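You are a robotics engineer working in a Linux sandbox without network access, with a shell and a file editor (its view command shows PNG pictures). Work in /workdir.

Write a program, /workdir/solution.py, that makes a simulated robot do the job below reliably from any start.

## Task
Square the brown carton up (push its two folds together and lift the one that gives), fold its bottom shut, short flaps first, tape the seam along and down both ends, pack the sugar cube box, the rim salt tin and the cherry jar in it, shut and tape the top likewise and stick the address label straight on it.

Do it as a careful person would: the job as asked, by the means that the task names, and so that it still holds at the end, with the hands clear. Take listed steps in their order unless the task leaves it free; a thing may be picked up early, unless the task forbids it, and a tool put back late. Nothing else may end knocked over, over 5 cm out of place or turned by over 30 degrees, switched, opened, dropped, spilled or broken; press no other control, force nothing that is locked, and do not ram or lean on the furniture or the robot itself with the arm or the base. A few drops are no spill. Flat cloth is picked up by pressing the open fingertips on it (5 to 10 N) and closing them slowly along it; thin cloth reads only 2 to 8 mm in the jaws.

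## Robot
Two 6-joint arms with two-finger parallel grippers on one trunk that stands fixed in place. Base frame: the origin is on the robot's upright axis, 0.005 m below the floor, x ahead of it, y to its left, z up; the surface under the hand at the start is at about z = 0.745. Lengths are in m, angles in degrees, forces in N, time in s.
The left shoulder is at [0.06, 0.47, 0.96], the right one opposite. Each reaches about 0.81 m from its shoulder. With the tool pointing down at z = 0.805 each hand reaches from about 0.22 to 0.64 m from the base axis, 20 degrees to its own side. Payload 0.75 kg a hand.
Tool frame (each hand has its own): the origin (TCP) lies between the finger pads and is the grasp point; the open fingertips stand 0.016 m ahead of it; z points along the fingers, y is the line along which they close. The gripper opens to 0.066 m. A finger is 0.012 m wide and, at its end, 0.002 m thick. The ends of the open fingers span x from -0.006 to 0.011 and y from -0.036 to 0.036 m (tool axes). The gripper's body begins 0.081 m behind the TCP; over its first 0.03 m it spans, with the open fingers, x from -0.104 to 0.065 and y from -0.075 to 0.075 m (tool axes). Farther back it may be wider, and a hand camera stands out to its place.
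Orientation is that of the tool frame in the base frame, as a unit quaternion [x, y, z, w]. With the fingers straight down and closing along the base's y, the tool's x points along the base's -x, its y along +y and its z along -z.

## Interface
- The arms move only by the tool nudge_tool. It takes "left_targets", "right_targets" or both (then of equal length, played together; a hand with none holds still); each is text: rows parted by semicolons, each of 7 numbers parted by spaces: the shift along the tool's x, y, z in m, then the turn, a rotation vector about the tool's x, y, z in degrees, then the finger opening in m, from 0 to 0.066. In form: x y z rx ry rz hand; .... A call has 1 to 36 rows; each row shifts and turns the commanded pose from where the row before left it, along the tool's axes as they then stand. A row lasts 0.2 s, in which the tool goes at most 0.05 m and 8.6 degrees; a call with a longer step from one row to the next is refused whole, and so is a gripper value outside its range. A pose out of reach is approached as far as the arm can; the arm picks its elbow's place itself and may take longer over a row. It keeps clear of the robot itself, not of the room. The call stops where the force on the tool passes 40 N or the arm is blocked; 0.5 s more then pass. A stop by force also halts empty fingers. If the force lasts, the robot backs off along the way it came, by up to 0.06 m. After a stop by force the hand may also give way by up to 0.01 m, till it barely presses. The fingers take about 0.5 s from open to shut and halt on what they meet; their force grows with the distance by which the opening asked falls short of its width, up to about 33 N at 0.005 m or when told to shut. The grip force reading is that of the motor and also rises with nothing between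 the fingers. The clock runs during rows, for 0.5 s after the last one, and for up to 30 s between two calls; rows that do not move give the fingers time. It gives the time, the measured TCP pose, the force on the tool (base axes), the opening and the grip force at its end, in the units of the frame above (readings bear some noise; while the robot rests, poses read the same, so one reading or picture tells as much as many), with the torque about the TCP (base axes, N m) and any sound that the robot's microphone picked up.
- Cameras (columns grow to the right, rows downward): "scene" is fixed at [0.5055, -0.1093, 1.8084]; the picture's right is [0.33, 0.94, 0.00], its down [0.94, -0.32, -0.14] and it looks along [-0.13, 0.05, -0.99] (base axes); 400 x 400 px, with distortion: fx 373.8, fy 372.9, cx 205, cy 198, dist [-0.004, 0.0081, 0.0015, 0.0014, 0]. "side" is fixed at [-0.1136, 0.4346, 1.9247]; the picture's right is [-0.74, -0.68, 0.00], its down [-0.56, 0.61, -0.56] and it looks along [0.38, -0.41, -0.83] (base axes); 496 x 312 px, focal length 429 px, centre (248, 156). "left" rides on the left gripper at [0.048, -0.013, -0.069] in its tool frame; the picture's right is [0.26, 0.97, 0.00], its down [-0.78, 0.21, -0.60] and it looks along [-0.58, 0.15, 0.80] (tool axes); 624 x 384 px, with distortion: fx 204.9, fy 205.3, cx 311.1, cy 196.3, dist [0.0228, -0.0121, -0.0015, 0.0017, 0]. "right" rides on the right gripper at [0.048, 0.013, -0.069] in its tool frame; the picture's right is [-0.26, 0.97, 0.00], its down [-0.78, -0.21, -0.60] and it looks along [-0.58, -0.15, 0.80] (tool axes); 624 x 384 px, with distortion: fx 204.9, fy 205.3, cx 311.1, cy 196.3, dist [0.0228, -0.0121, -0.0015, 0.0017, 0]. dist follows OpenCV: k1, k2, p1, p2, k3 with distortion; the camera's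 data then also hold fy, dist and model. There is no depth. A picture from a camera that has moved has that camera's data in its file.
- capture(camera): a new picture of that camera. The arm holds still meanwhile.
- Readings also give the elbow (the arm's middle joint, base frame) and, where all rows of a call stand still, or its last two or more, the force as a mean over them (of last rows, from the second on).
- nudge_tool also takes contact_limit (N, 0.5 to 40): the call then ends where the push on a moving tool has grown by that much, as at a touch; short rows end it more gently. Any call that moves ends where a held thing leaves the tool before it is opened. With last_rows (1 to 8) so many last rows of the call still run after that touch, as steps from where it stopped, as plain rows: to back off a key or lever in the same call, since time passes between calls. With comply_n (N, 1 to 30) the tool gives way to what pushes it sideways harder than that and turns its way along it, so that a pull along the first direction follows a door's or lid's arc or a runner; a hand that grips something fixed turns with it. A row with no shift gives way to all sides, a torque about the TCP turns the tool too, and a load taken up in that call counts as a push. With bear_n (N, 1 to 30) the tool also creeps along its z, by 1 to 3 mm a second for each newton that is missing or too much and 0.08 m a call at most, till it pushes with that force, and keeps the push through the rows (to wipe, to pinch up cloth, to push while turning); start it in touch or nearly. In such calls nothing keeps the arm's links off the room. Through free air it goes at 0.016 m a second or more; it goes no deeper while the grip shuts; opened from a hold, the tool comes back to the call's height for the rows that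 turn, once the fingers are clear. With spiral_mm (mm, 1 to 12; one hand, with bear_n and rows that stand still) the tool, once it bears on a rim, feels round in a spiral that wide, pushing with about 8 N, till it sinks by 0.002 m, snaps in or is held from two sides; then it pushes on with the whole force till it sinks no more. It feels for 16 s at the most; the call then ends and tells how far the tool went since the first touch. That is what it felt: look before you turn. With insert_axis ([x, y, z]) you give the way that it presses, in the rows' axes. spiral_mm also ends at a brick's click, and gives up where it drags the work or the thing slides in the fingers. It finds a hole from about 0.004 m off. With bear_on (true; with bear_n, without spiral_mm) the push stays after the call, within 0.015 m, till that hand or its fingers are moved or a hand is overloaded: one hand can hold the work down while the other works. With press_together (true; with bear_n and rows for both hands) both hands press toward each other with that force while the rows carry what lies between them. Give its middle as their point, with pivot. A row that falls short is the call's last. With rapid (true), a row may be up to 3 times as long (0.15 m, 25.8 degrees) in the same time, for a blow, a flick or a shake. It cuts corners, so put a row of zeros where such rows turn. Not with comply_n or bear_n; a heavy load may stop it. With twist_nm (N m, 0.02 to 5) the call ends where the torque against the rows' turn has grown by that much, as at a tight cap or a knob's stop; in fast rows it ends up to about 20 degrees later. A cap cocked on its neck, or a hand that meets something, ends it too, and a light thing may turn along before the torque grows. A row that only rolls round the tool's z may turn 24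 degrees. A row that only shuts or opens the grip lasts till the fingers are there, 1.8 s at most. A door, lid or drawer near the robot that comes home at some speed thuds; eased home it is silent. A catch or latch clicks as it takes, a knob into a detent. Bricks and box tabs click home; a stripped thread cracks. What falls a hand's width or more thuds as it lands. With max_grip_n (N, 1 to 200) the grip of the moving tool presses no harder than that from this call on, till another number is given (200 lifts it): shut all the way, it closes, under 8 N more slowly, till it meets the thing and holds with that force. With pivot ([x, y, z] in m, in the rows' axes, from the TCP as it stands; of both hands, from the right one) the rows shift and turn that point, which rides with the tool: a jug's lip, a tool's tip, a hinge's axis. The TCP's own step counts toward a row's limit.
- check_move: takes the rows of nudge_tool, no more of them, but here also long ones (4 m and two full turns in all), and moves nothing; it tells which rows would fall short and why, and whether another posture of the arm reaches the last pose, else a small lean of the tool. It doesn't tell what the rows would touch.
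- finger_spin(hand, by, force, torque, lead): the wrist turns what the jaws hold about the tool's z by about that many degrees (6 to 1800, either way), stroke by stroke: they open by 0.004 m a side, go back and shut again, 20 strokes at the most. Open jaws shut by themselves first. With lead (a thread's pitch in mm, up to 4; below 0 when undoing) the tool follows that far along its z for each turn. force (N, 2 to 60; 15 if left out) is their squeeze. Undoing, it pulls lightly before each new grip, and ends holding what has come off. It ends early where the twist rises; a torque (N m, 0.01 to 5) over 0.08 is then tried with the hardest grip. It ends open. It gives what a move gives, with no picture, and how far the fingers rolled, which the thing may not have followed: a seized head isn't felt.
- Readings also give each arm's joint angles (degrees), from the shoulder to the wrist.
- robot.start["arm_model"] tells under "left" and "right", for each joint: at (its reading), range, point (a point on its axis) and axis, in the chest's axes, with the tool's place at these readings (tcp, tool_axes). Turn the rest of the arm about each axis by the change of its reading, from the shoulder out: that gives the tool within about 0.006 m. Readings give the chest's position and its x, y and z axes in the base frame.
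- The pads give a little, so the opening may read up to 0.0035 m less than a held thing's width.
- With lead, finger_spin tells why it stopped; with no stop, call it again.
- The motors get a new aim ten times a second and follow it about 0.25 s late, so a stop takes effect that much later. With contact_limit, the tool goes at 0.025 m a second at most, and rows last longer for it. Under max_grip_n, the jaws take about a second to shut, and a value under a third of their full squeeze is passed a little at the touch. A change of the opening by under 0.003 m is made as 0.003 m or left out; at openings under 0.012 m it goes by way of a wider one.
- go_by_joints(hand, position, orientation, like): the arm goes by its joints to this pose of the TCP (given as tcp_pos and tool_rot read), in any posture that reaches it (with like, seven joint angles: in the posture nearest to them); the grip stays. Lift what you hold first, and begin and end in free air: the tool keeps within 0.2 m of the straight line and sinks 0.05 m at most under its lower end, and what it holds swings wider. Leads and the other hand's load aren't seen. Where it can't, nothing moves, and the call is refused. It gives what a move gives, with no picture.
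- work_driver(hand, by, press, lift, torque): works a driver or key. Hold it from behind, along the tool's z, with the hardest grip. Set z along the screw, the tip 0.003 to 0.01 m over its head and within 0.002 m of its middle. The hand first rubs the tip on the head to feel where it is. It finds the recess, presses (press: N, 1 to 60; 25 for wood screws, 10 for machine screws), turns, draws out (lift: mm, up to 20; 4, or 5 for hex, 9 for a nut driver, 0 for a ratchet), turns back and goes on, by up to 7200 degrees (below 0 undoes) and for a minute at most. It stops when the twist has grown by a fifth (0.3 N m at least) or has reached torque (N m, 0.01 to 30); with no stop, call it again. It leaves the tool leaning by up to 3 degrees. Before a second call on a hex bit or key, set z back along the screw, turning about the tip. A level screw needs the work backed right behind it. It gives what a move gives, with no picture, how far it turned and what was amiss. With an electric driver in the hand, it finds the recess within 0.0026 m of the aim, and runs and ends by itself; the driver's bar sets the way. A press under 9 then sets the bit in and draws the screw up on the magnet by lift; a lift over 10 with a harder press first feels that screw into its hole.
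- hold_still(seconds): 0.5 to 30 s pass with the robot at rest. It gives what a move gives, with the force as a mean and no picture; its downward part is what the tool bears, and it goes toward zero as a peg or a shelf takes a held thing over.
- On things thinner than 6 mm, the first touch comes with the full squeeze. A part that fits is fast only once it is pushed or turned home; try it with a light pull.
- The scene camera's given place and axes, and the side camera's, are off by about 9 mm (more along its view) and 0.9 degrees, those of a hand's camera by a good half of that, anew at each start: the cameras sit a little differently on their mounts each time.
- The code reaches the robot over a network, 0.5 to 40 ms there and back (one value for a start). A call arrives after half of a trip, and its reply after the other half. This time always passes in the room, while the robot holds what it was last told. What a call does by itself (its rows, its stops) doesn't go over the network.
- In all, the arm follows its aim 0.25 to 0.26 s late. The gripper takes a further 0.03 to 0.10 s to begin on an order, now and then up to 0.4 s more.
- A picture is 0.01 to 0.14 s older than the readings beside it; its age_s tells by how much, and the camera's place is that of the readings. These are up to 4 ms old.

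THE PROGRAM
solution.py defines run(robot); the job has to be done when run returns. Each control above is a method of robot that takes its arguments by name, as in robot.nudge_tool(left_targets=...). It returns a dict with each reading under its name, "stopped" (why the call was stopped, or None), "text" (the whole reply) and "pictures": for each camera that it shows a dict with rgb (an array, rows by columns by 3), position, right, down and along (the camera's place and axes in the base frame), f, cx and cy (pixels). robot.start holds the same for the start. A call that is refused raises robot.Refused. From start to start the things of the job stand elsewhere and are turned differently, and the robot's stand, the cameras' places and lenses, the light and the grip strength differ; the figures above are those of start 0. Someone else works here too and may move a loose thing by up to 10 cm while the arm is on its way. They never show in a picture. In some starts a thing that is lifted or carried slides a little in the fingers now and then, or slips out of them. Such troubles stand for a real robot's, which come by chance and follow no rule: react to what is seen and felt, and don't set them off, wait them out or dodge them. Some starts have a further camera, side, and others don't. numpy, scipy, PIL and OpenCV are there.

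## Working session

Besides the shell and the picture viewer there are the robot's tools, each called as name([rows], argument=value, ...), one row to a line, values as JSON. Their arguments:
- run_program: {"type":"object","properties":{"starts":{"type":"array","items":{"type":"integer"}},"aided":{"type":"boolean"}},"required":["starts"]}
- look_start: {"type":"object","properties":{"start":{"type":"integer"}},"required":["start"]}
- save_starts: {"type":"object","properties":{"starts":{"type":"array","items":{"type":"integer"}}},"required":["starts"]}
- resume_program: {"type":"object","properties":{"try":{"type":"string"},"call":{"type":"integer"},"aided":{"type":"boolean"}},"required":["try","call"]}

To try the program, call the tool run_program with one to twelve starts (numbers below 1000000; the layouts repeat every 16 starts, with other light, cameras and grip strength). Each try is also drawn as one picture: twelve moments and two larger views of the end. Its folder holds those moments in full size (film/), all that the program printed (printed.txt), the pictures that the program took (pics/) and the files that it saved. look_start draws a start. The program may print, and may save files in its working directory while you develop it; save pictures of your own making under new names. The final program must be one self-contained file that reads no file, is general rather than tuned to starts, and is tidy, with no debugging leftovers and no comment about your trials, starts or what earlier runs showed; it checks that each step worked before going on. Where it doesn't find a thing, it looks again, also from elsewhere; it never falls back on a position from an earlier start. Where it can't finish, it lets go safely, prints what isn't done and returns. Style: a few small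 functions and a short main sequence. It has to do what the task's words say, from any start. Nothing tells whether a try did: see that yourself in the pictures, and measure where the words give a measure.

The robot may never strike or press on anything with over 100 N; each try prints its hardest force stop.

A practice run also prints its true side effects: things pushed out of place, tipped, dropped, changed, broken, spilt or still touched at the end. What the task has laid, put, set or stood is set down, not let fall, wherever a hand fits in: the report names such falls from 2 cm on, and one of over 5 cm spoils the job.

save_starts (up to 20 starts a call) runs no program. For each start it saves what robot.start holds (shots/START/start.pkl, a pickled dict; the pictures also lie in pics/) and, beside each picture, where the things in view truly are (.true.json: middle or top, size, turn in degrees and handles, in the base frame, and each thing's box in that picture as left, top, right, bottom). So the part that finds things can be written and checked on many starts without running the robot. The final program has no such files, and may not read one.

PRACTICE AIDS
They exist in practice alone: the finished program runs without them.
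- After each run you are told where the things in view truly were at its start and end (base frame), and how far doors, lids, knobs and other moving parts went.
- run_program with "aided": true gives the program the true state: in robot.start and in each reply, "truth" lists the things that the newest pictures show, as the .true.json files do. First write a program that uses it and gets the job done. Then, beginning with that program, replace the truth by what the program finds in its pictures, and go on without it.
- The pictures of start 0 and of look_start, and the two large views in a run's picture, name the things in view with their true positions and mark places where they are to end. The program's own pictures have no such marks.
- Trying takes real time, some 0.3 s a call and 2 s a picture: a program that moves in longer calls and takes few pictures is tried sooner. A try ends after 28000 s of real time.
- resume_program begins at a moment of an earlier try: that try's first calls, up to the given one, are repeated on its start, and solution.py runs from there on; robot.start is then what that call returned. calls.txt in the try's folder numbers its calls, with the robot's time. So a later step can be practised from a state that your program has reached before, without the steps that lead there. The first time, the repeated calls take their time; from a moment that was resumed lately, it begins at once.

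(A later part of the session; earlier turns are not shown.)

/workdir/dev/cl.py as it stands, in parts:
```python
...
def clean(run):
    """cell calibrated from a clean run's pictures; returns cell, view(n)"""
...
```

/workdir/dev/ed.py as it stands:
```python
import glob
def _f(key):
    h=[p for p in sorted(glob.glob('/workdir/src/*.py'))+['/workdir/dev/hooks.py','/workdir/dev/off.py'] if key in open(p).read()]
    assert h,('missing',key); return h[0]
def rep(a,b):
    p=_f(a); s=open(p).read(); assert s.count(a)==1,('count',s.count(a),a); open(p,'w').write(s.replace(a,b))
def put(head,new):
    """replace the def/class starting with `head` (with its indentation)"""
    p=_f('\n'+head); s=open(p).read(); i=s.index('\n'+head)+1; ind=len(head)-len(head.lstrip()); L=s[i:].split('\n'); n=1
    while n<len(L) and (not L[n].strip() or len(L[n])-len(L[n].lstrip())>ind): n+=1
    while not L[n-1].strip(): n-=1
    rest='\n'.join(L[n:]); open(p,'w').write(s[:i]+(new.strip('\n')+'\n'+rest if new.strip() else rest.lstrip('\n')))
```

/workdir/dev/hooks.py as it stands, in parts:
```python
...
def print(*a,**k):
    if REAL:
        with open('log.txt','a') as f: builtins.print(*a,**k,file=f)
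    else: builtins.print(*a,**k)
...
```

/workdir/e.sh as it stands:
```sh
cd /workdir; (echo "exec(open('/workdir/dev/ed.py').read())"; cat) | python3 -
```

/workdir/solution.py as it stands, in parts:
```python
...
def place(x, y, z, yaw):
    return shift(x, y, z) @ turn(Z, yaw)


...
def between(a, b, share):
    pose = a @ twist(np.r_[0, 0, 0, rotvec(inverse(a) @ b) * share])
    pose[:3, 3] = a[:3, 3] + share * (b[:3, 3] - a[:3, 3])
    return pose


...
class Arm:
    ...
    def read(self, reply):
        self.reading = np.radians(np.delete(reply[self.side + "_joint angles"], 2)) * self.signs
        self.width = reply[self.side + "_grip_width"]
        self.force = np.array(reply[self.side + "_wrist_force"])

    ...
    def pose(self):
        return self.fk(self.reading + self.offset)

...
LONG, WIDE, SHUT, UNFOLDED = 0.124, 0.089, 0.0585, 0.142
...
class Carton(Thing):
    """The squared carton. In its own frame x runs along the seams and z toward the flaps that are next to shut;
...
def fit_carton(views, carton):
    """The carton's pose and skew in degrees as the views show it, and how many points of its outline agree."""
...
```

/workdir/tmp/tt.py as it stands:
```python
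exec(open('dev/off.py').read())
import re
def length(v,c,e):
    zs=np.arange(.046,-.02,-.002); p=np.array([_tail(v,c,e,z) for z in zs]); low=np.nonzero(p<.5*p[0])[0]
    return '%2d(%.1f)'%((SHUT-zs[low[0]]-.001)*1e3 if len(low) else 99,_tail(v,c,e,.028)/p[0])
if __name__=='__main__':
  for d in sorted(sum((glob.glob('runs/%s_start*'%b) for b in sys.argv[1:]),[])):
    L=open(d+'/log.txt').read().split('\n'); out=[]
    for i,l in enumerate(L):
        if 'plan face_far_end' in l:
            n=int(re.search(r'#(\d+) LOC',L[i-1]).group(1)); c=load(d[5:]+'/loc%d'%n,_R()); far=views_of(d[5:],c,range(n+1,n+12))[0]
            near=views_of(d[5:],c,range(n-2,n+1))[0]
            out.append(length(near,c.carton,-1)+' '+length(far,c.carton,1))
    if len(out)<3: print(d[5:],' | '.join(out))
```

resume_program(try="164_start339", call=378, aided=true)

```text
start 339: the program ran to its end; ended at 785 s after 2 calls; force stops 0; side effects: gift cherries is still touched; picture: runs/166_start339/film.png
truly, at the start (base frame, m): brown carton middle [0.374, -0.162, 0.733], turned -68.0 degrees; sugar cube box middle [0.329, 0.062, 0.748], turned 62.0 degrees; brown carton inside top [0.328, -0.18, 0.819], turned -68.0 degrees; rim salt tin middle [0.456, 0.11, 0.748], turned 39.0 degrees; cherry jar middle [0.566, 0.241, 0.761], turned 96.0 degrees; address label middle [0.573, 0.068, 0.806], turned -73.0 degrees; brown carton left bottom flap middle [0.273, -0.165, 0.74], turned to 0.0 degrees (shut 90.0, open 0.0); brown carton left wall middle [0.361, -0.129, 0.74], turned to 2.0 degrees (shut 90.0, open 0.0); brown carton front bottom flap middle [0.282, -0.199, 0.733], turned to 0.0 degrees (shut 90.0, open 0.0); brown carton left top flap middle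 [0.449, -0.094, 0.74], turned to 0.0 degrees (shut 90.0, open 0.0); brown carton front top flap middle [0.466, -0.125, 0.733], turned to 0.0 degrees (shut 90.0, open 0.0); brown carton back bottom flap middle [0.345, -0.356, 0.742], turned to 0.0 degrees (shut 90.0, open 0.0); brown carton back wall middle [0.437, -0.32, 0.742], turned to 178.0 degrees (shut 90.0, open 0.0)
truly, at the end (base frame, m): sugar cube box middle [0.329, 0.062, 0.748], turned 62.0 degrees; brown carton inside top [0.272, -0.156, 0.819], turned -74.0 degrees; rim salt tin middle [0.456, 0.11, 0.748], turned 39.0 degrees; cherry jar middle [0.547, 0.328, 0.761], turned 98.0 degrees; address label middle [0.573, 0.068, 0.806], turned -73.0 degrees; label feeder middle [0.597, 0.076, 0.768], turned -73.0 degrees; brown carton left top flap middle [0.376, 0.004, 0.819], turned to 0.0 degrees (shut 90.0, open 0.0); brown carton back wall middle [0.318, -0.136, 0.906], turned to 88.2 degrees (shut 90.0, open 0.0); brown carton left wall middle [0.285, -0.022, 0.819], turned to 91.8 degrees (shut 90.0, open 0.0); brown carton back bottom flap middle [0.265, -0.152, 0.863], turned to 90.1 degrees (shut 90.0, open 0.0)
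truly, parts that move: brown carton left bottom flap turns from 90 (shut) to 0 (open) degrees: 0 at the start, 0 to 106.7 on the way, 89.9 at the end; brown carton left wall turns from 90 (shut) to 0 (open) degrees: 2 at the start, 2 to 135 on the way, 91.8 at the end; brown carton front bottom flap turns from 90 (shut) to 0 (open) degrees: 0 at the start, -0.1 to 90.3 on the way, 90.1 at the end; brown carton left top flap turns from 90 (shut) to 0 (open) degrees: 0 at the start, 0 to 0 on the way, 0 at the end; brown carton front top flap turns from 90 (shut) to 0 (open) degrees: 0 at the start, 0 to 1.8 on the way, 0.5 at the end; brown carton back bottom flap turns from 90 (shut) to 0 (open) degrees: 0 at the start, -0.2 to 90.3 on the way, 90.1 at the end; brown carton back wall turns from 90 (shut) to 0 (open) degrees: 178 at the start, 45 to 178 on the way, 88.2 at the end; brown carton back top flap turns from 90 (shut) to 0 (open) degrees: 0 at the start, 0 to 1 on the way, 1 at the end
['time_s: 785.4', 'left_tcp_pos: [0.5444, 0.3317, 0.7725]', 'left_tool_rot: [-0.056, 0.998, -0.031, -0.024]', 'left_wrist_force: [12.7, -3.2, -0.9]', 'left_mean force: [15.48, -4.21, -3.4]', 'left_ft_torque: [0.05, 0.2, -0.01]', 'left_grip_width: 0.0475', 'left_gripper_force: 12.0', 'left_joint angles: [14.3, 45.0, 0.0, 76.8, 4.9, 59.9, 18.1]', 'left_elbow: [0.3069, 0.407, 1.1301]', "left joints allow a turn about the tool's z of: [190.0, -150.0]"]
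[ -4.4  -6.5 -99.7]
left [0.547, 0.328, 0.761] centre [-2.8 -3.3 11.6]
scene [0.547, 0.328, 0.761] centre [-2.8 -3.3 11.6]
```

```bash
cd /workdir && cat src/*.py > solution.py; cat > tmp/tu.py <<'E'
exec(open('dev/cl.py').read()); exec('def length'+open('tmp/tt.py').read().split('def length')[1].split('if __name')[0])
for run,n in (('164_start340',357),('164_start335',369)):
    c,view=clean(run); vs=[view(n+i) for i in range(3)]
    k=Carton(place(.4,-.2,c.carton.pose[2,3],-50),0,UNFOLDED,SHUT); k.pose,k.skew,h=fit_carton(vs,k)
    print(run,fmt(k),h,length(vs[0],k,-1),length(view(n+7),k,1),['%.2f'%_tail(vs[0],k,-1,z) for z in(.046,.038,.03,.026,.022)])
E
python3 tmp/tu.py; ls runs/$(ls runs | tail -1)/pics/*.png
```

```text
  spot carton 0.81 (0.407 -0.135 2);164_start340 carton(0.389 -0.181 -43) 224 21(0.0) 57(0.9) ['0.97', '0.58', '0.07', '0.01', '0.01']
  spot carton 0.83 (0.288 -0.112 -6);164_start335 carton(0.408 -0.174 -39) 199 41(0.9) 55(1.0) ['0.80', '0.77', '0.77', '0.74', '0.63']
runs/166_start339/pics/427_left.png
runs/166_start339/pics/428_scene.png
```

```bash
cd /workdir && sh e.sh <<'E'
rep('for z in (0.03, 0.046)) > 0.16\n','for z in (0.026, 0.046)) > 0.16\n')
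rep('"""Tries a step up to five times, letting go and looking again in between. If room was short, it makes do with less."""','"""Tries a step up to seven times, letting go and looking again in between. Short of room, it makes do with less."""')
rep('''    for _ in range(4):
        try:
            return step(cell)
        except Failed as trouble:
            cell.daring += 0.002 * isinstance(trouble, Cramped)
''','''    for _ in range(6):
        try:
            return step(cell)
        except Failed as trouble:
            cell.daring = min(cell.daring + 0.002 * isinstance(trouble, Cramped), 0.008)
''')
E
awk 'length>124{print FILENAME": "FNR": "length}' src/*.py; cat src/*.py > solution.py && rm -rf tmp/src_c24 && cp -r src tmp/src_c24 && python3 -m py_compile solution.py && diff -r tmp/src_c23 src | grep '^>' ; sed -i 's/_tail(v,c,e,.028)\/p\[0\])/_tail(v,c,e,.026)*10)/' tmp/tt.py; python3 tmp/tt.py 152 | grep -o '([0-9.]*)' | tr -d '()' | sort -n | head -4 | tr '\n' ' '
```

```text
>     return cell.shows(TAPED) and min(tape_tail(view, carton, end, z) for view, end in ends for z in (0.026, 0.046)) > 0.16
>     """Tries a step up to seven times, letting go and looking again in between. Short of room, it makes do with less."""
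>     for _ in range(6):
>             cell.daring = min(cell.daring + 0.002 * isinstance(trouble, Cramped), 0.008)
2.9 3.2 3.2 3.2 
```

run_program(starts=[346,347,348,349,350,351,352,353,354,355,356,357])

```text
start 346: the program ran to its end; ended at 1517 s after 761 calls; force stops 0; side effects: none; picture: runs/167_start346/film.png
truly, at the start (base frame, m): brown carton middle [0.295, -0.142, 0.736], turned -73.0 degrees; sugar cube box middle [0.253, 0.182, 0.751], turned -98.0 degrees; brown carton inside top [0.248, -0.157, 0.823], turned -73.0 degrees; rim salt tin middle [0.28, 0.069, 0.751], turned -123.0 degrees; cherry jar middle [0.341, 0.259, 0.764], turned -133.0 degrees; address label middle [0.433, 0.078, 0.81], turned -85.0 degrees; label feeder middle [0.459, 0.081, 0.772], turned -85.0 degrees; brown carton left wall middle [0.285, -0.108, 0.743], turned to 2.0 degrees (shut 90.0, open 0.0); brown carton left top flap middle [0.375, -0.08, 0.743], turned to 0.0 degrees (shut 90.0, open 0.0); brown carton front top flap middle [0.389, -0.112, 0.736], turned to 0.0 degrees (shut 90.0, open 0.0); brown carton left bottom flap middle [0.194, -0.137, 0.743], turned to 0.0 degrees (shut 90.0, open 0.0); brown carton front bottom flap middle [0.201, -0.171, 0.736], turned to 0.0 degrees (shut 90.0, open 0.0); brown carton back wall middle [0.346, -0.304, 0.746], turned to 178.0 degrees (shut 90.0, open 0.0); brown carton back top flap middle [0.44, -0.275, 0.746], turned to 0.0 degrees (shut 90.0, open 0.0); brown carton back bottom flap middle [0.251, -0.333, 0.746], turned to 0.0 degrees (shut 90.0, open 0.0); brown carton right wall middle [0.356, -0.338, 0.739], turned to 2.0 degrees (shut 90.0, open 0.0)
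truly, at the end (base frame, m): brown carton middle [0.453, -0.125, 0.792], turned -48.0 degrees; sugar cube box middle [0.389, -0.184, 0.758], turned 132.0 degrees; brown carton inside top [0.388, -0.183, 0.742], turned -48.0 degrees; rim salt tin middle [0.333, -0.123, 0.759], turned -82.0 degrees; cherry jar middle [0.443, -0.245, 0.772], turned 26.0 degrees; address label middle [0.409, -0.148, 0.849], turned -139.0 degrees; brown carton right top flap middle [0.44, -0.239, 0.844], turned to 89.8 degrees (shut 90.0, open 0.0); brown carton back top flap middle [0.352, -0.208, 0.847], turned to 90.1 degrees (shut 90.0, open 0.0); red tape gun middle [0.443, -0.585, 0.763], turned -3.0 degrees; brown carton right wall middle [0.468, -0.272, 0.792], turned to 92.0 degrees (shut 90.0, open 0.0); brown carton front top flap middle [0.421, -0.154, 0.847], turned to 90.1 degrees (shut 90.0, open 0.0)
truly, parts that move: brown carton left wall turns from 90 (shut) to 0 (open) degrees: 2 at the start, 2 to 135 on the way, 92 at the end; brown carton left top flap turns from 90 (shut) to 0 (open) degrees: 0 at the start, 0 to 110.8 on the way, 89.8 at the end; brown carton front top flap turns from 90 (shut) to 0 (open) degrees: 0 at the start, -0.3 to 90.3 on the way, 90.1 at the end; brown carton left bottom flap turns from 90 (shut) to 0 (open) degrees: 0 at the start, 0 to 108.2 on the way, 89.7 at the end; brown carton front bottom flap turns from 90 (shut) to 0 (open) degrees: 0 at the start, 0 to 90.3 on the way, 90 at the end; brown carton back wall turns from 90 (shut) to 0 (open) degrees: 178 at the start, 45 to 178 on the way, 88 at the end; brown carton back top flap turns from 90 (shut) to 0 (open) degrees: 0 at the start, -0.2 to 90.3 on the way, 90.1 at the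 end; brown carton back bottom flap turns from 90 (shut) to 0 (open) degrees: 0 at the start, 0 to 90.3 on the way, 90 at the end

start 347: the program ran to its end; ended at 1449 s after 740 calls; force stops 0; side effects: none; picture: runs/167_start347/film.png
truly, at the start (base frame, m): brown carton middle [0.422, -0.202, 0.732], turned -116.0 degrees; sugar cube box middle [0.411, 0.032, 0.747], turned 36.0 degrees; brown carton inside top [0.377, -0.18, 0.819], turned -116.0 degrees; rim salt tin middle [0.476, 0.147, 0.747], turned 161.0 degrees; cherry jar middle [0.373, 0.178, 0.76], turned -94.0 degrees; address label middle [0.576, 0.119, 0.806], turned -118.0 degrees; brown carton left wall middle [0.437, -0.17, 0.739], turned to 2.0 degrees (shut 90.0, open 0.0); brown carton back wall middle [0.349, -0.355, 0.742], turned to 178.0 degrees (shut 90.0, open 0.0); brown carton front bottom flap middle [0.333, -0.159, 0.732], turned to 0.0 degrees (shut 90.0, open 0.0); brown carton left bottom flap middle [0.352, -0.129, 0.739], turned to 0.0 degrees (shut 90.0, open 0.0); brown carton front top flap middle [0.511, -0.244, 0.732], turned to 0.0 degrees (shut 90.0, open 0.0); brown carton left top flap middle [0.523, -0.211, 0.739], turned to 0.0 degrees (shut 90.0, open 0.0); brown carton back bottom flap middle [0.26, -0.313, 0.742], turned to 0.0 degrees (shut 90.0, open 0.0); brown carton back top flap middle [0.438, -0.398, 0.742], turned to 0.0 degrees (shut 90.0, open 0.0); brown carton right wall middle [0.334, -0.387, 0.735], turned to 2.0 degrees (shut 90.0, open 0.0); brown carton right bottom flap middle [0.248, -0.346, 0.735], turned to -0.0 degrees (shut 90.0, open 0.0)
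truly, at the end (base frame, m): brown carton middle [0.464, -0.151, 0.788], turned -52.0 degrees; sugar cube box middle [0.398, -0.205, 0.754], turned -54.0 degrees; brown carton inside top [0.395, -0.204, 0.738], turned -52.0 degrees; rim salt tin middle [0.345, -0.135, 0.755], turned 140.0 degrees; cherry jar middle [0.443, -0.264, 0.768], turned 63.0 degrees; address label middle [0.418, -0.166, 0.845], turned -141.0 degrees; brown carton right top flap middle [0.443, -0.264, 0.84], turned to 89.9 degrees (shut 90.0, open 0.0); brown carton back top flap middle [0.357, -0.227, 0.843], turned to 90.1 degrees (shut 90.0, open 0.0); red tape gun middle [0.316, -0.633, 0.759], turned 2.0 degrees; brown carton back wall middle [0.323, -0.253, 0.788], turned to 88.2 degrees (shut 90.0, open 0.0); brown carton right wall middle [0.468, -0.299, 0.788], turned to 91.8 degrees (shut 90.0, open 0.0); brown carton front top flap middle [0.43, -0.178, 0.843], turned to 90.2 degrees (shut 90.0, open 0.0)
truly, parts that move: brown carton left wall turns from 90 (shut) to 0 (open) degrees: 2 at the start, 2 to 135 on the way, 91.8 at the end; brown carton back wall turns from 90 (shut) to 0 (open) degrees: 178 at the start, 45 to 178 on the way, 88.2 at the end; brown carton front bottom flap turns from 90 (shut) to 0 (open) degrees: 0 at the start, 0 to 90.3 on the way, 90 at the end; brown carton left bottom flap turns from 90 (shut) to 0 (open) degrees: 0 at the start, 0 to 104.6 on the way, 89.7 at the end; brown carton front top flap turns from 90 (shut) to 0 (open) degrees: 0 at the start, -0.4 to 90.3 on the way, 90.2 at the end; brown carton left top flap turns from 90 (shut) to 0 (open) degrees: 0 at the start, 0 to 104.9 on the way, 89.9 at the end; brown carton back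 bottom flap turns from 90 (shut) to 0 (open) degrees: 0 at the start, -0.4 to 90.3 on the way, 90 at the end; brown carton back top flap turns from 90 (shut) to 0 (open) degrees: 0 at the start, 0 to 90.3 on the way, 90.1 at the end

start 348: the program ran to its end; ended at 1492 s after 759 calls; force stops 0; side effects: none; picture: runs/167_start348/film.png
truly, at the start (base frame, m): brown carton middle [0.382, -0.264, 0.735], turned -102.0 degrees; sugar cube box middle [0.381, 0.129, 0.751], turned -148.0 degrees; brown carton inside top [0.334, -0.254, 0.822], turned -102.0 degrees; rim salt tin middle [0.513, 0.12, 0.751], turned 7.0 degrees; cherry jar middle [0.453, 0.032, 0.764], turned 77.0 degrees; address label middle [0.54, -0.016, 0.809], turned -102.0 degrees; brown carton left wall middle [0.389, -0.23, 0.742], turned to 2.0 degrees (shut 90.0, open 0.0); brown carton left bottom flap middle [0.296, -0.211, 0.742], turned to 0.0 degrees (shut 90.0, open 0.0); brown carton front bottom flap middle [0.285, -0.244, 0.735], turned to 0.0 degrees (shut 90.0, open 0.0); brown carton left top flap middle [0.482, -0.249, 0.742], turned to 0.0 degrees (shut 90.0, open 0.0); brown carton front top flap middle [0.479, -0.284, 0.735], turned to 0.0 degrees (shut 90.0, open 0.0); brown carton back wall middle [0.348, -0.431, 0.745], turned to 178.0 degrees (shut 90.0, open 0.0); brown carton back bottom flap middle [0.251, -0.411, 0.745], turned to 0.0 degrees (shut 90.0, open 0.0); brown carton back top flap middle [0.445, -0.45, 0.745], turned to 0.0 degrees (shut 90.0, open 0.0); label feeder middle [0.566, -0.021, 0.771], turned -102.0 degrees
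truly, at the end (base frame, m): brown carton middle [0.429, -0.148, 0.791], turned -49.0 degrees; sugar cube box middle [0.366, -0.206, 0.758], turned 132.0 degrees; brown carton inside top [0.364, -0.205, 0.741], turned -49.0 degrees; rim salt tin middle [0.31, -0.143, 0.758], turned -12.0 degrees; cherry jar middle [0.421, -0.263, 0.771], turned 27.0 degrees; address label middle [0.385, -0.167, 0.849], turned -138.0 degrees; brown carton right top flap middle [0.415, -0.261, 0.843], turned to 89.8 degrees (shut 90.0, open 0.0); brown carton back top flap middle [0.327, -0.23, 0.847], turned to 90.1 degrees (shut 90.0, open 0.0); brown carton right wall middle [0.442, -0.295, 0.791], turned to 91.8 degrees (shut 90.0, open 0.0); brown carton front top flap middle [0.396, -0.176, 0.847], turned to 90.1 degrees (shut 90.0, open 0.0); brown carton back wall middle [0.295, -0.258, 0.791], turned to 88.2 degrees (shut 90.0, open 0.0)
truly, parts that move: brown carton left wall turns from 90 (shut) to 0 (open) degrees: 2 at the start, 2 to 135 on the way, 91.8 at the end; brown carton left bottom flap turns from 90 (shut) to 0 (open) degrees: 0 at the start, 0 to 106.9 on the way, 89.7 at the end; brown carton front bottom flap turns from 90 (shut) to 0 (open) degrees: 0 at the start, -0.2 to 90.3 on the way, 90 at the end; brown carton left top flap turns from 90 (shut) to 0 (open) degrees: 0 at the start, 0 to 108.4 on the way, 89.8 at the end; brown carton front top flap turns from 90 (shut) to 0 (open) degrees: 0 at the start, -0.6 to 90.3 on the way, 90.1 at the end; brown carton back wall turns from 90 (shut) to 0 (open) degrees: 178 at the start, 45 to 178 on the way, 88.2 at the end; brown carton back bottom flap turns from 90 (shut) to 0 (open) degrees: 0 at the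 start, -0.1 to 90.3 on the way, 90 at the end; brown carton back top flap turns from 90 (shut) to 0 (open) degrees: 0 at the start, -0.2 to 90.3 on the way, 90.1 at the end

start 349: the program ran to its end; ended at 1870 s after 959 calls; force stops 0; side effects: none; picture: runs/167_start349/film.png
truly, at the start (base frame, m): brown carton middle [0.393, -0.155, 0.745], turned -94.0 degrees; sugar cube box middle [0.305, 0.096, 0.76], turned -94.0 degrees; brown carton inside top [0.344, -0.152, 0.831], turned -94.0 degrees; rim salt tin middle [0.392, 0.019, 0.76], turned 4.0 degrees; cherry jar middle [0.341, 0.19, 0.773], turned -159.0 degrees; address label middle [0.516, 0.112, 0.818], turned -94.0 degrees; brown carton left wall middle [0.395, -0.12, 0.752], turned to 2.0 degrees (shut 90.0, open 0.0); brown carton back wall middle [0.382, -0.325, 0.754], turned to 178.0 degrees (shut 90.0, open 0.0); brown carton front bottom flap middle [0.295, -0.148, 0.745], turned to 0.0 degrees (shut 90.0, open 0.0); brown carton left bottom flap middle [0.301, -0.114, 0.752], turned to 0.0 degrees (shut 90.0, open 0.0); brown carton back bottom flap middle [0.283, -0.318, 0.754], turned to 0.0 degrees (shut 90.0, open 0.0); brown carton right wall middle [0.379, -0.36, 0.748], turned to 2.0 degrees (shut 90.0, open 0.0); brown carton front top flap middle [0.492, -0.162, 0.745], turned to 0.0 degrees (shut 90.0, open 0.0); brown carton left top flap middle [0.49, -0.126, 0.752], turned to 0.0 degrees (shut 90.0, open 0.0); brown carton back top flap middle [0.48, -0.331, 0.754], turned to 0.0 degrees (shut 90.0, open 0.0); brown carton right bottom flap middle [0.285, -0.353, 0.748], turned to -0.0 degrees (shut 90.0, open 0.0)
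truly, at the end (base frame, m): brown carton middle [0.46, -0.153, 0.8], turned -55.0 degrees; sugar cube box middle [0.389, -0.202, 0.767], turned 125.0 degrees; brown carton inside top [0.389, -0.202, 0.751], turned -55.0 degrees; rim salt tin middle [0.344, -0.133, 0.767], turned -9.0 degrees; cherry jar middle [0.437, -0.27, 0.78], turned -8.0 degrees; address label middle [0.418, -0.167, 0.858], turned -144.0 degrees; brown carton right top flap middle [0.434, -0.264, 0.852], turned to 90.0 degrees (shut 90.0, open 0.0); brown carton back top flap middle [0.351, -0.224, 0.856], turned to 90.1 degrees (shut 90.0, open 0.0); brown carton right wall middle [0.458, -0.3, 0.8], turned to 91.5 degrees (shut 90.0, open 0.0); red tape gun middle [0.386, -0.595, 0.772], turned 4.0 degrees; brown carton back wall middle [0.315, -0.248, 0.8], turned to 88.5 degrees (shut 90.0, open 0.0); brown carton front top flap middle [0.425, -0.177, 0.856], turned to 90.3 degrees (shut 90.0, open 0.0)
truly, parts that move: brown carton left wall turns from 90 (shut) to 0 (open) degrees: 2 at the start, 2 to 135 on the way, 91.5 at the end; brown carton back wall turns from 90 (shut) to 0 (open) degrees: 178 at the start, 45 to 178 on the way, 88.5 at the end; brown carton front bottom flap turns from 90 (shut) to 0 (open) degrees: 0 at the start, -0.1 to 90.3 on the way, 90 at the end; brown carton left bottom flap turns from 90 (shut) to 0 (open) degrees: 0 at the start, 0 to 109.3 on the way, 89.7 at the end; brown carton back bottom flap turns from 90 (shut) to 0 (open) degrees: 0 at the start, -0.1 to 90.3 on the way, 90 at the end; brown carton right wall turns from 90 (shut) to 0 (open) degrees: 2 at the start, 2 to 135 on the way, 91.5 at the end; brown carton front top flap turns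 from 90 (shut) to 0 (open) degrees: 0 at the start, -0.8 to 90.3 on the way, 90.3 at the end; brown carton left top flap turns from 90 (shut) to 0 (open) degrees: 0 at the start, 0 to 105.1 on the way, 90 at the end

start 350: the program ran to its end; ended at 2562 s after 1252 calls; force stops 0; side effects: none; picture: runs/167_start350/film.png
truly, at the start (base frame, m): brown carton middle [0.339, -0.093, 0.74], turned -91.0 degrees; sugar cube box middle [0.24, 0.155, 0.755], turned -91.0 degrees; brown carton inside top [0.289, -0.092, 0.827], turned -91.0 degrees; rim salt tin middle [0.388, 0.073, 0.755], turned -108.0 degrees; cherry jar middle [0.471, 0.057, 0.768], turned 162.0 degrees; address label middle [0.451, 0.179, 0.813], turned -91.0 degrees; label feeder middle [0.477, 0.179, 0.776], turned -91.0 degrees; brown carton left wall middle [0.34, -0.058, 0.747], turned to 2.0 degrees (shut 90.0, open 0.0); brown carton left bottom flap middle [0.245, -0.055, 0.747], turned to 0.0 degrees (shut 90.0, open 0.0); brown carton left top flap middle [0.435, -0.06, 0.747], turned to 0.0 degrees (shut 90.0, open 0.0); brown carton front bottom flap middle [0.24, -0.09, 0.74], turned to 0.0 degrees (shut 90.0, open 0.0); brown carton front top flap middle [0.438, -0.095, 0.74], turned to 0.0 degrees (shut 90.0, open 0.0); brown carton back wall middle [0.334, -0.263, 0.75], turned to 178.0 degrees (shut 90.0, open 0.0); brown carton back bottom flap middle [0.236, -0.26, 0.75], turned to 0.0 degrees (shut 90.0, open 0.0); brown carton back top flap middle [0.433, -0.265, 0.75], turned to 0.0 degrees (shut 90.0, open 0.0); leaflet middle [0.715, -0.188, 0.871], turned -91.0 degrees
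truly, at the end (base frame, m): brown carton middle [0.461, -0.15, 0.795], turned -53.0 degrees; sugar cube box middle [0.396, -0.207, 0.762], turned 126.0 degrees; brown carton inside top [0.392, -0.202, 0.746], turned -53.0 degrees; rim salt tin middle [0.342, -0.13, 0.762], turned -10.0 degrees; cherry jar middle [0.442, -0.274, 0.775], turned 79.0 degrees; address label middle [0.451, 0.179, 0.813], turned -91.0 degrees; brown carton right top flap middle [0.438, -0.263, 0.847], turned to 89.9 degrees (shut 90.0, open 0.0); brown carton back top flap middle [0.354, -0.225, 0.851], turned to 90.2 degrees (shut 90.0, open 0.0); brown carton front top flap middle [0.427, -0.176, 0.851], turned to 90.2 degrees (shut 90.0, open 0.0); brown carton right wall middle [0.463, -0.298, 0.795], turned to 91.6 degrees (shut 90.0, open 0.0); brown carton back wall middle [0.319, -0.25, 0.795], turned to 88.4 degrees (shut 90.0, open 0.0); brown carton left top flap middle [0.342, -0.138, 0.847], turned to 89.9 degrees (shut 90.0, open 0.0)
truly, parts that move: brown carton left wall turns from 90 (shut) to 0 (open) degrees: 2 at the start, 2 to 135 on the way, 91.6 at the end; brown carton left bottom flap turns from 90 (shut) to 0 (open) degrees: 0 at the start, 0 to 104.8 on the way, 89.7 at the end; brown carton left top flap turns from 90 (shut) to 0 (open) degrees: 0 at the start, 0 to 108.7 on the way, 89.9 at the end; brown carton front bottom flap turns from 90 (shut) to 0 (open) degrees: 0 at the start, 0 to 90.3 on the way, 90 at the end; brown carton front top flap turns from 90 (shut) to 0 (open) degrees: 0 at the start, -1.3 to 90.3 on the way, 90.2 at the end; brown carton back wall turns from 90 (shut) to 0 (open) degrees: 178 at the start, 45 to 178 on the way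, 88.4 at the end; brown carton back bottom flap turns from 90 (shut) to 0 (open) degrees: 0 at the start, -0.3 to 90.3 on the way, 90 at the end; brown carton back top flap turns from 90 (shut) to 0 (open) degrees: 0 at the start, -0.1 to 90.3 on the way, 90.2 at the end
Stopped because the tape gun has slipped in the fingers. Not done: tape the top, stick the label on, put the tape gun back.

start 351: the program ran to its end; ended at 2093 s after 1038 calls; force stops 0; side effects: none; picture: runs/167_start351/film.png
truly, at the start (base frame, m): brown carton middle [0.398, -0.13, 0.748], turned -97.0 degrees; sugar cube box middle [0.557, 0.156, 0.763], turned 112.0 degrees; brown carton inside top [0.349, -0.124, 0.834], turned -97.0 degrees; rim salt tin middle [0.571, 0.014, 0.763], turned -62.0 degrees; cherry jar middle [0.415, 0.119, 0.776], turned 146.0 degrees; address label middle [0.661, 0.15, 0.821], turned -109.0 degrees; brown carton left bottom flap middle [0.308, -0.084, 0.755], turned to 0.0 degrees (shut 90.0, open 0.0); brown carton front bottom flap middle [0.3, -0.118, 0.748], turned to 0.0 degrees (shut 90.0, open 0.0); brown carton left wall middle [0.402, -0.095, 0.755], turned to 2.0 degrees (shut 90.0, open 0.0); brown carton back bottom flap middle [0.279, -0.287, 0.757], turned to 0.0 degrees (shut 90.0, open 0.0); brown carton back wall middle [0.377, -0.299, 0.757], turned to 178.0 degrees (shut 90.0, open 0.0); brown carton right bottom flap middle [0.279, -0.322, 0.751], turned to -0.0 degrees (shut 90.0, open 0.0); brown carton left top flap middle [0.497, -0.107, 0.755], turned to 0.0 degrees (shut 90.0, open 0.0); brown carton front top flap middle [0.496, -0.142, 0.748], turned to 0.0 degrees (shut 90.0, open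 0.0); brown carton right wall middle [0.373, -0.334, 0.751], turned to 2.0 degrees (shut 90.0, open 0.0); brown carton back top flap middle [0.476, -0.311, 0.757], turned to 0.0 degrees (shut 90.0, open 0.0)
truly, at the end (base frame, m): brown carton middle [0.475, -0.112, 0.803], turned -48.0 degrees; sugar cube box middle [0.413, -0.172, 0.77], turned -49.0 degrees; brown carton inside top [0.41, -0.17, 0.754], turned -48.0 degrees; rim salt tin middle [0.357, -0.107, 0.77], turned 96.0 degrees; cherry jar middle [0.469, -0.237, 0.783], turned 96.0 degrees; address label middle [0.661, 0.15, 0.821], turned -109.0 degrees; brown carton right top flap middle [0.462, -0.226, 0.855], turned to 89.7 degrees (shut 90.0, open 0.0); brown carton back top flap middle [0.374, -0.195, 0.859], turned to 89.7 degrees (shut 90.0, open 0.0); brown carton right wall middle [0.489, -0.259, 0.803], turned to 91.7 degrees (shut 90.0, open 0.0); red tape gun middle [0.543, -0.588, 0.775], turned -6.0 degrees; brown carton front top flap middle [0.442, -0.141, 0.859], turned to 89.9 degrees (shut 90.0, open 0.0); brown carton back wall middle [0.342, -0.224, 0.803], turned to 88.3 degrees (shut 90.0, open 0.0); label feeder middle [0.686, 0.141, 0.783], turned -109.0 degrees
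truly, parts that move: brown carton left bottom flap turns from 90 (shut) to 0 (open) degrees: 0 at the start, 0 to 110 on the way, 89.7 at the end; brown carton front bottom flap turns from 90 (shut) to 0 (open) degrees: 0 at the start, -0.3 to 90.3 on the way, 90 at the end; brown carton left wall turns from 90 (shut) to 0 (open) degrees: 2 at the start, 2 to 135 on the way, 91.7 at the end; brown carton back bottom flap turns from 90 (shut) to 0 (open) degrees: 0 at the start, 0 to 90.3 on the way, 90 at the end; brown carton back wall turns from 90 (shut) to 0 (open) degrees: 178 at the start, 45 to 178 on the way, 88.3 at the end; brown carton right bottom flap turns from 90 (shut) to 0 (open) degrees: -0 at the start, -0 to 106.9 on the way, 89.7 at the end; brown carton left top flap turns from 90 (shut) to 0 (open) degrees: 0 at the start, 0 to 106 on the way, 89.7 at the end; brown carton front top flap turns from 90 (shut) to 0 (open) degrees: 0 at the start, 0 to 90.3 on the way, 89.9 at the end
Stopped because the tape gun has slipped in the fingers. Not done: tape the top, stick the label on, put the tape gun back.

start 352: the program ran to its end; ended at 1896 s after 946 calls; force stops 0; side effects: none; picture: runs/167_start352/film.png
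truly, at the start (base frame, m): brown carton middle [0.407, -0.194, 0.751], turned -92.0 degrees; sugar cube box middle [0.505, -0.037, 0.766], turned -11.0 degrees; brown carton inside top [0.357, -0.192, 0.837], turned -92.0 degrees; rim salt tin middle [0.382, 0.242, 0.766], turned -99.0 degrees; cherry jar middle [0.388, -0.016, 0.779], turned -57.0 degrees; address label middle [0.491, 0.12, 0.824], turned -92.0 degrees; brown carton left wall middle [0.408, -0.159, 0.758], turned to 2.0 degrees (shut 90.0, open 0.0); brown carton back wall middle [0.4, -0.364, 0.76], turned to 178.0 degrees (shut 90.0, open 0.0); brown carton front bottom flap middle [0.308, -0.19, 0.751], turned to 0.0 degrees (shut 90.0, open 0.0); brown carton left bottom flap middle [0.314, -0.155, 0.758], turned to 0.0 degrees (shut 90.0, open 0.0); brown carton back bottom flap middle [0.301, -0.36, 0.76], turned to 0.0 degrees (shut 90.0, open 0.0); brown carton front top flap middle [0.506, -0.199, 0.751], turned to 0.0 degrees (shut 90.0, open 0.0); brown carton left top flap middle [0.503, -0.163, 0.758], turned to 0.0 degrees (shut 90.0, open 0.0); brown carton back top flap middle [0.498, -0.368, 0.76], turned to 0.0 degrees (shut 90.0, open 0.0); label feeder middle [0.517, 0.12, 0.786], turned -92.0 degrees; leaflet middle [0.752, -0.249, 0.882], turned -92.0 degrees
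truly, at the end (base frame, m): brown carton middle [0.492, -0.123, 0.806], turned -47.0 degrees; sugar cube box middle [0.43, -0.184, 0.773], turned 132.0 degrees; brown carton inside top [0.428, -0.181, 0.757], turned -47.0 degrees; rim salt tin middle [0.375, -0.122, 0.773], turned -146.0 degrees; cherry jar middle [0.488, -0.249, 0.786], turned -132.0 degrees; address label middle [0.449, -0.141, 0.864], turned -136.0 degrees; brown carton back top flap middle [0.393, -0.208, 0.862], turned to 90.1 degrees (shut 90.0, open 0.0); red tape gun middle [0.382, -0.587, 0.778], turned 8.0 degrees; brown carton right top flap middle [0.481, -0.237, 0.858], turned to 89.9 degrees (shut 90.0, open 0.0); brown carton back wall middle [0.361, -0.237, 0.806], turned to 88.6 degrees (shut 90.0, open 0.0); brown carton right wall middle [0.509, -0.27, 0.806], turned to 91.4 degrees (shut 90.0, open 0.0)
truly, parts that move: brown carton left wall turns from 90 (shut) to 0 (open) degrees: 2 at the start, 2 to 135 on the way, 91.4 at the end; brown carton back wall turns from 90 (shut) to 0 (open) degrees: 178 at the start, 45 to 178 on the way, 88.6 at the end; brown carton front bottom flap turns from 90 (shut) to 0 (open) degrees: 0 at the start, -0.2 to 90.3 on the way, 90 at the end; brown carton left bottom flap turns from 90 (shut) to 0 (open) degrees: 0 at the start, 0 to 109.6 on the way, 89.7 at the end; brown carton back bottom flap turns from 90 (shut) to 0 (open) degrees: 0 at the start, -0.3 to 90.3 on the way, 90 at the end; brown carton front top flap turns from 90 (shut) to 0 (open) degrees: 0 at the start, -0.6 to 90.3 on the way, 90.2 at the end; brown carton left top flap turns from 90 (shut) to 0 (open) degrees: 0 at the start, 0 to 109.3 on the way, 89.9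 at the end; brown carton back top flap turns from 90 (shut) to 0 (open) degrees: 0 at the start, 0 to 90.3 on the way, 90.1 at the end

start 353: the program ran to its end; ended at 1481 s after 726 calls; force stops 0; side effects: none; picture: runs/167_start353/film.png
truly, at the start (base frame, m): brown carton middle [0.339, -0.181, 0.751], turned -87.0 degrees; sugar cube box middle [0.223, 0.058, 0.766], turned -87.0 degrees; brown carton inside top [0.29, -0.184, 0.838], turned -87.0 degrees; rim salt tin middle [0.376, 0.214, 0.766], turned -84.0 degrees; cherry jar middle [0.233, 0.195, 0.779], turned 18.0 degrees; address label middle [0.431, 0.098, 0.824], turned -87.0 degrees; brown carton left wall middle [0.338, -0.146, 0.758], turned to 2.0 degrees (shut 90.0, open 0.0); brown carton left bottom flap middle [0.243, -0.151, 0.758], turned to 0.0 degrees (shut 90.0, open 0.0); brown carton front bottom flap middle [0.24, -0.186, 0.751], turned to 0.0 degrees (shut 90.0, open 0.0); label feeder middle [0.457, 0.1, 0.787], turned -87.0 degrees; brown carton left top flap middle [0.432, -0.142, 0.758], turned to 0.0 degrees (shut 90.0, open 0.0); brown carton front top flap middle [0.438, -0.177, 0.751], turned to 0.0 degrees (shut 90.0, open 0.0); brown carton back wall middle [0.347, -0.351, 0.761], turned to 178.0 degrees (shut 90.0, open 0.0); brown carton back bottom flap middle [0.249, -0.356, 0.761], turned to 0.0 degrees (shut 90.0, open 0.0); brown carton back top flap middle [0.446, -0.346, 0.761], turned to 0.0 degrees (shut 90.0, open 0.0); brown carton right wall middle [0.349, -0.386, 0.754], turned to 2.0 degrees (shut 90.0, open 0.0)
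truly, at the end (base frame, m): brown carton middle [0.488, -0.121, 0.807], turned -46.0 degrees; sugar cube box middle [0.429, -0.184, 0.773], turned 133.0 degrees; brown carton inside top [0.425, -0.181, 0.757], turned -46.0 degrees; rim salt tin middle [0.373, -0.123, 0.773], turned -100.0 degrees; cherry jar middle [0.48, -0.238, 0.787], turned -179.0 degrees; address label middle [0.446, -0.139, 0.864], turned -135.0 degrees; brown carton right top flap middle [0.479, -0.235, 0.859], turned to 89.9 degrees (shut 90.0, open 0.0); brown carton back top flap middle [0.39, -0.208, 0.862], turned to 90.1 degrees (shut 90.0, open 0.0); red tape gun middle [0.378, -0.617, 0.778], turned 11.0 degrees; brown carton back wall middle [0.359, -0.238, 0.807], turned to 88.5 degrees (shut 90.0, open 0.0); brown carton right wall middle [0.508, -0.267, 0.807], turned to 91.5 degrees (shut 90.0, open 0.0); brown carton front top flap middle [0.457, -0.151, 0.862], turned to 90.2 degrees (shut 90.0, open 0.0)
truly, parts that move: brown carton left wall turns from 90 (shut) to 0 (open) degrees: 2 at the start, 2 to 135 on the way, 91.5 at the end; brown carton left bottom flap turns from 90 (shut) to 0 (open) degrees: 0 at the start, 0 to 106.3 on the way, 89.7 at the end; brown carton front bottom flap turns from 90 (shut) to 0 (open) degrees: 0 at the start, 0 to 90.3 on the way, 90 at the end; brown carton left top flap turns from 90 (shut) to 0 (open) degrees: 0 at the start, 0 to 102.3 on the way, 89.9 at the end; brown carton front top flap turns from 90 (shut) to 0 (open) degrees: 0 at the start, -0.6 to 90.3 on the way, 90.2 at the end; brown carton back wall turns from 90 (shut) to 0 (open) degrees: 178 at the start, 45 to 178 on the way, 88.5 at the end; brown carton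 back bottom flap turns from 90 (shut) to 0 (open) degrees: 0 at the start, -0.6 to 90.3 on the way, 90 at the end; brown carton back top flap turns from 90 (shut) to 0 (open) degrees: 0 at the start, -0.4 to 90.3 on the way, 90.1 at the end

start 354: the program ran to its end; ended at 1395 s after 713 calls; force stops 0; side effects: none; picture: runs/167_start354/film.png
truly, at the start (base frame, m): brown carton middle [0.353, -0.16, 0.751], turned -89.0 degrees; sugar cube box middle [0.475, 0.249, 0.766], turned -107.0 degrees; brown carton inside top [0.304, -0.162, 0.838], turned -89.0 degrees; rim salt tin middle [0.427, 0.068, 0.766], turned 107.0 degrees; cherry jar middle [0.583, 0.188, 0.779], turned 15.0 degrees; address label middle [0.606, 0.046, 0.824], turned -130.0 degrees; brown carton left wall middle [0.352, -0.125, 0.758], turned to 2.0 degrees (shut 90.0, open 0.0); brown carton left bottom flap middle [0.257, -0.128, 0.758], turned to 0.0 degrees (shut 90.0, open 0.0); brown carton front bottom flap middle [0.254, -0.163, 0.751], turned to 0.0 degrees (shut 90.0, open 0.0); brown carton left top flap middle [0.447, -0.123, 0.758], turned to 0.0 degrees (shut 90.0, open 0.0); brown carton front top flap middle [0.452, -0.158, 0.751], turned to 0.0 degrees (shut 90.0, open 0.0); brown carton back wall middle [0.357, -0.33, 0.761], turned to 178.0 degrees (shut 90.0, open 0.0); brown carton back bottom flap middle [0.258, -0.333, 0.761], turned to 0.0 degrees (shut 90.0, open 0.0); brown carton back top flap middle [0.456, -0.328, 0.761], turned to 0.0 degrees (shut 90.0, open 0.0); brown carton right wall middle [0.358, -0.366, 0.754], turned to 2.0 degrees (shut 90.0, open 0.0); brown carton right bottom flap middle [0.263, -0.368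, 0.754], turned to -0.0 degrees (shut 90.0, open 0.0)
truly, at the end (base frame, m): brown carton middle [0.488, -0.119, 0.807], turned -47.0 degrees; sugar cube box middle [0.43, -0.179, 0.773], turned 133.0 degrees; brown carton inside top [0.425, -0.179, 0.757], turned -47.0 degrees; rim salt tin middle [0.372, -0.117, 0.773], turned -177.0 degrees; cherry jar middle [0.486, -0.242, 0.786], turned -32.0 degrees; address label middle [0.445, -0.141, 0.864], turned -136.0 degrees; brown carton back top flap middle [0.39, -0.205, 0.862], turned to 90.1 degrees (shut 90.0, open 0.0); brown carton right top flap middle [0.478, -0.233, 0.858], turned to 90.0 degrees (shut 90.0, open 0.0); brown carton back wall middle [0.358, -0.235, 0.807], turned to 88.3 degrees (shut 90.0, open 0.0)
truly, parts that move: brown carton left wall turns from 90 (shut) to 0 (open) degrees: 2 at the start, 2 to 135 on the way, 91.7 at the end; brown carton left bottom flap turns from 90 (shut) to 0 (open) degrees: 0 at the start, 0 to 106.6 on the way, 89.7 at the end; brown carton front bottom flap turns from 90 (shut) to 0 (open) degrees: 0 at the start, -0.2 to 90.3 on the way, 90 at the end; brown carton left top flap turns from 90 (shut) to 0 (open) degrees: 0 at the start, 0 to 103 on the way, 89.9 at the end; brown carton front top flap turns from 90 (shut) to 0 (open) degrees: 0 at the start, -0.5 to 90.3 on the way, 90.2 at the end; brown carton back wall turns from 90 (shut) to 0 (open) degrees: 178 at the start, 45 to 178 on the way, 88.3 at the end; brown carton back bottom flap turns from 90 (shut) to 0 (open) degrees: 0 at the start, -0.3 to 90.3 on the way, 90 at the end; brown carton back top flap turns from 90 (shut) to 0 (open) degrees: 0 at the start, -0.1 to 90.3 on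 the way, 90.1 at the end

start 355: the program ran to its end; ended at 1506 s after 740 calls; force stops 0; side effects: none; picture: runs/167_start355/film.png
truly, at the start (base frame, m): brown carton middle [0.374, -0.162, 0.734], turned -68.0 degrees; sugar cube box middle [0.329, 0.062, 0.749], turned 62.0 degrees; brown carton inside top [0.328, -0.18, 0.82], turned -68.0 degrees; rim salt tin middle [0.456, 0.11, 0.749], turned 39.0 degrees; cherry jar middle [0.566, 0.241, 0.762], turned 96.0 degrees; address label middle [0.573, 0.068, 0.807], turned -73.0 degrees; label feeder middle [0.597, 0.076, 0.769], turned -73.0 degrees; brown carton left wall middle [0.361, -0.129, 0.741], turned to 2.0 degrees (shut 90.0, open 0.0); brown carton left bottom flap middle [0.273, -0.165, 0.741], turned to 0.0 degrees (shut 90.0, open 0.0); brown carton front bottom flap middle [0.282, -0.199, 0.734], turned to 0.0 degrees (shut 90.0, open 0.0); brown carton back wall middle [0.437, -0.32, 0.743], turned to 178.0 degrees (shut 90.0, open 0.0); brown carton left top flap middle [0.449, -0.094, 0.741], turned to 0.0 degrees (shut 90.0, open 0.0); brown carton back bottom flap middle [0.345, -0.356, 0.743], turned to 0.0 degrees (shut 90.0, open 0.0); brown carton front top flap middle [0.466, -0.125, 0.734], turned to 0.0 degrees (shut 90.0, open 0.0); brown carton back top flap middle [0.529, -0.283, 0.743], turned to 0.0 degrees (shut 90.0, open 0.0)
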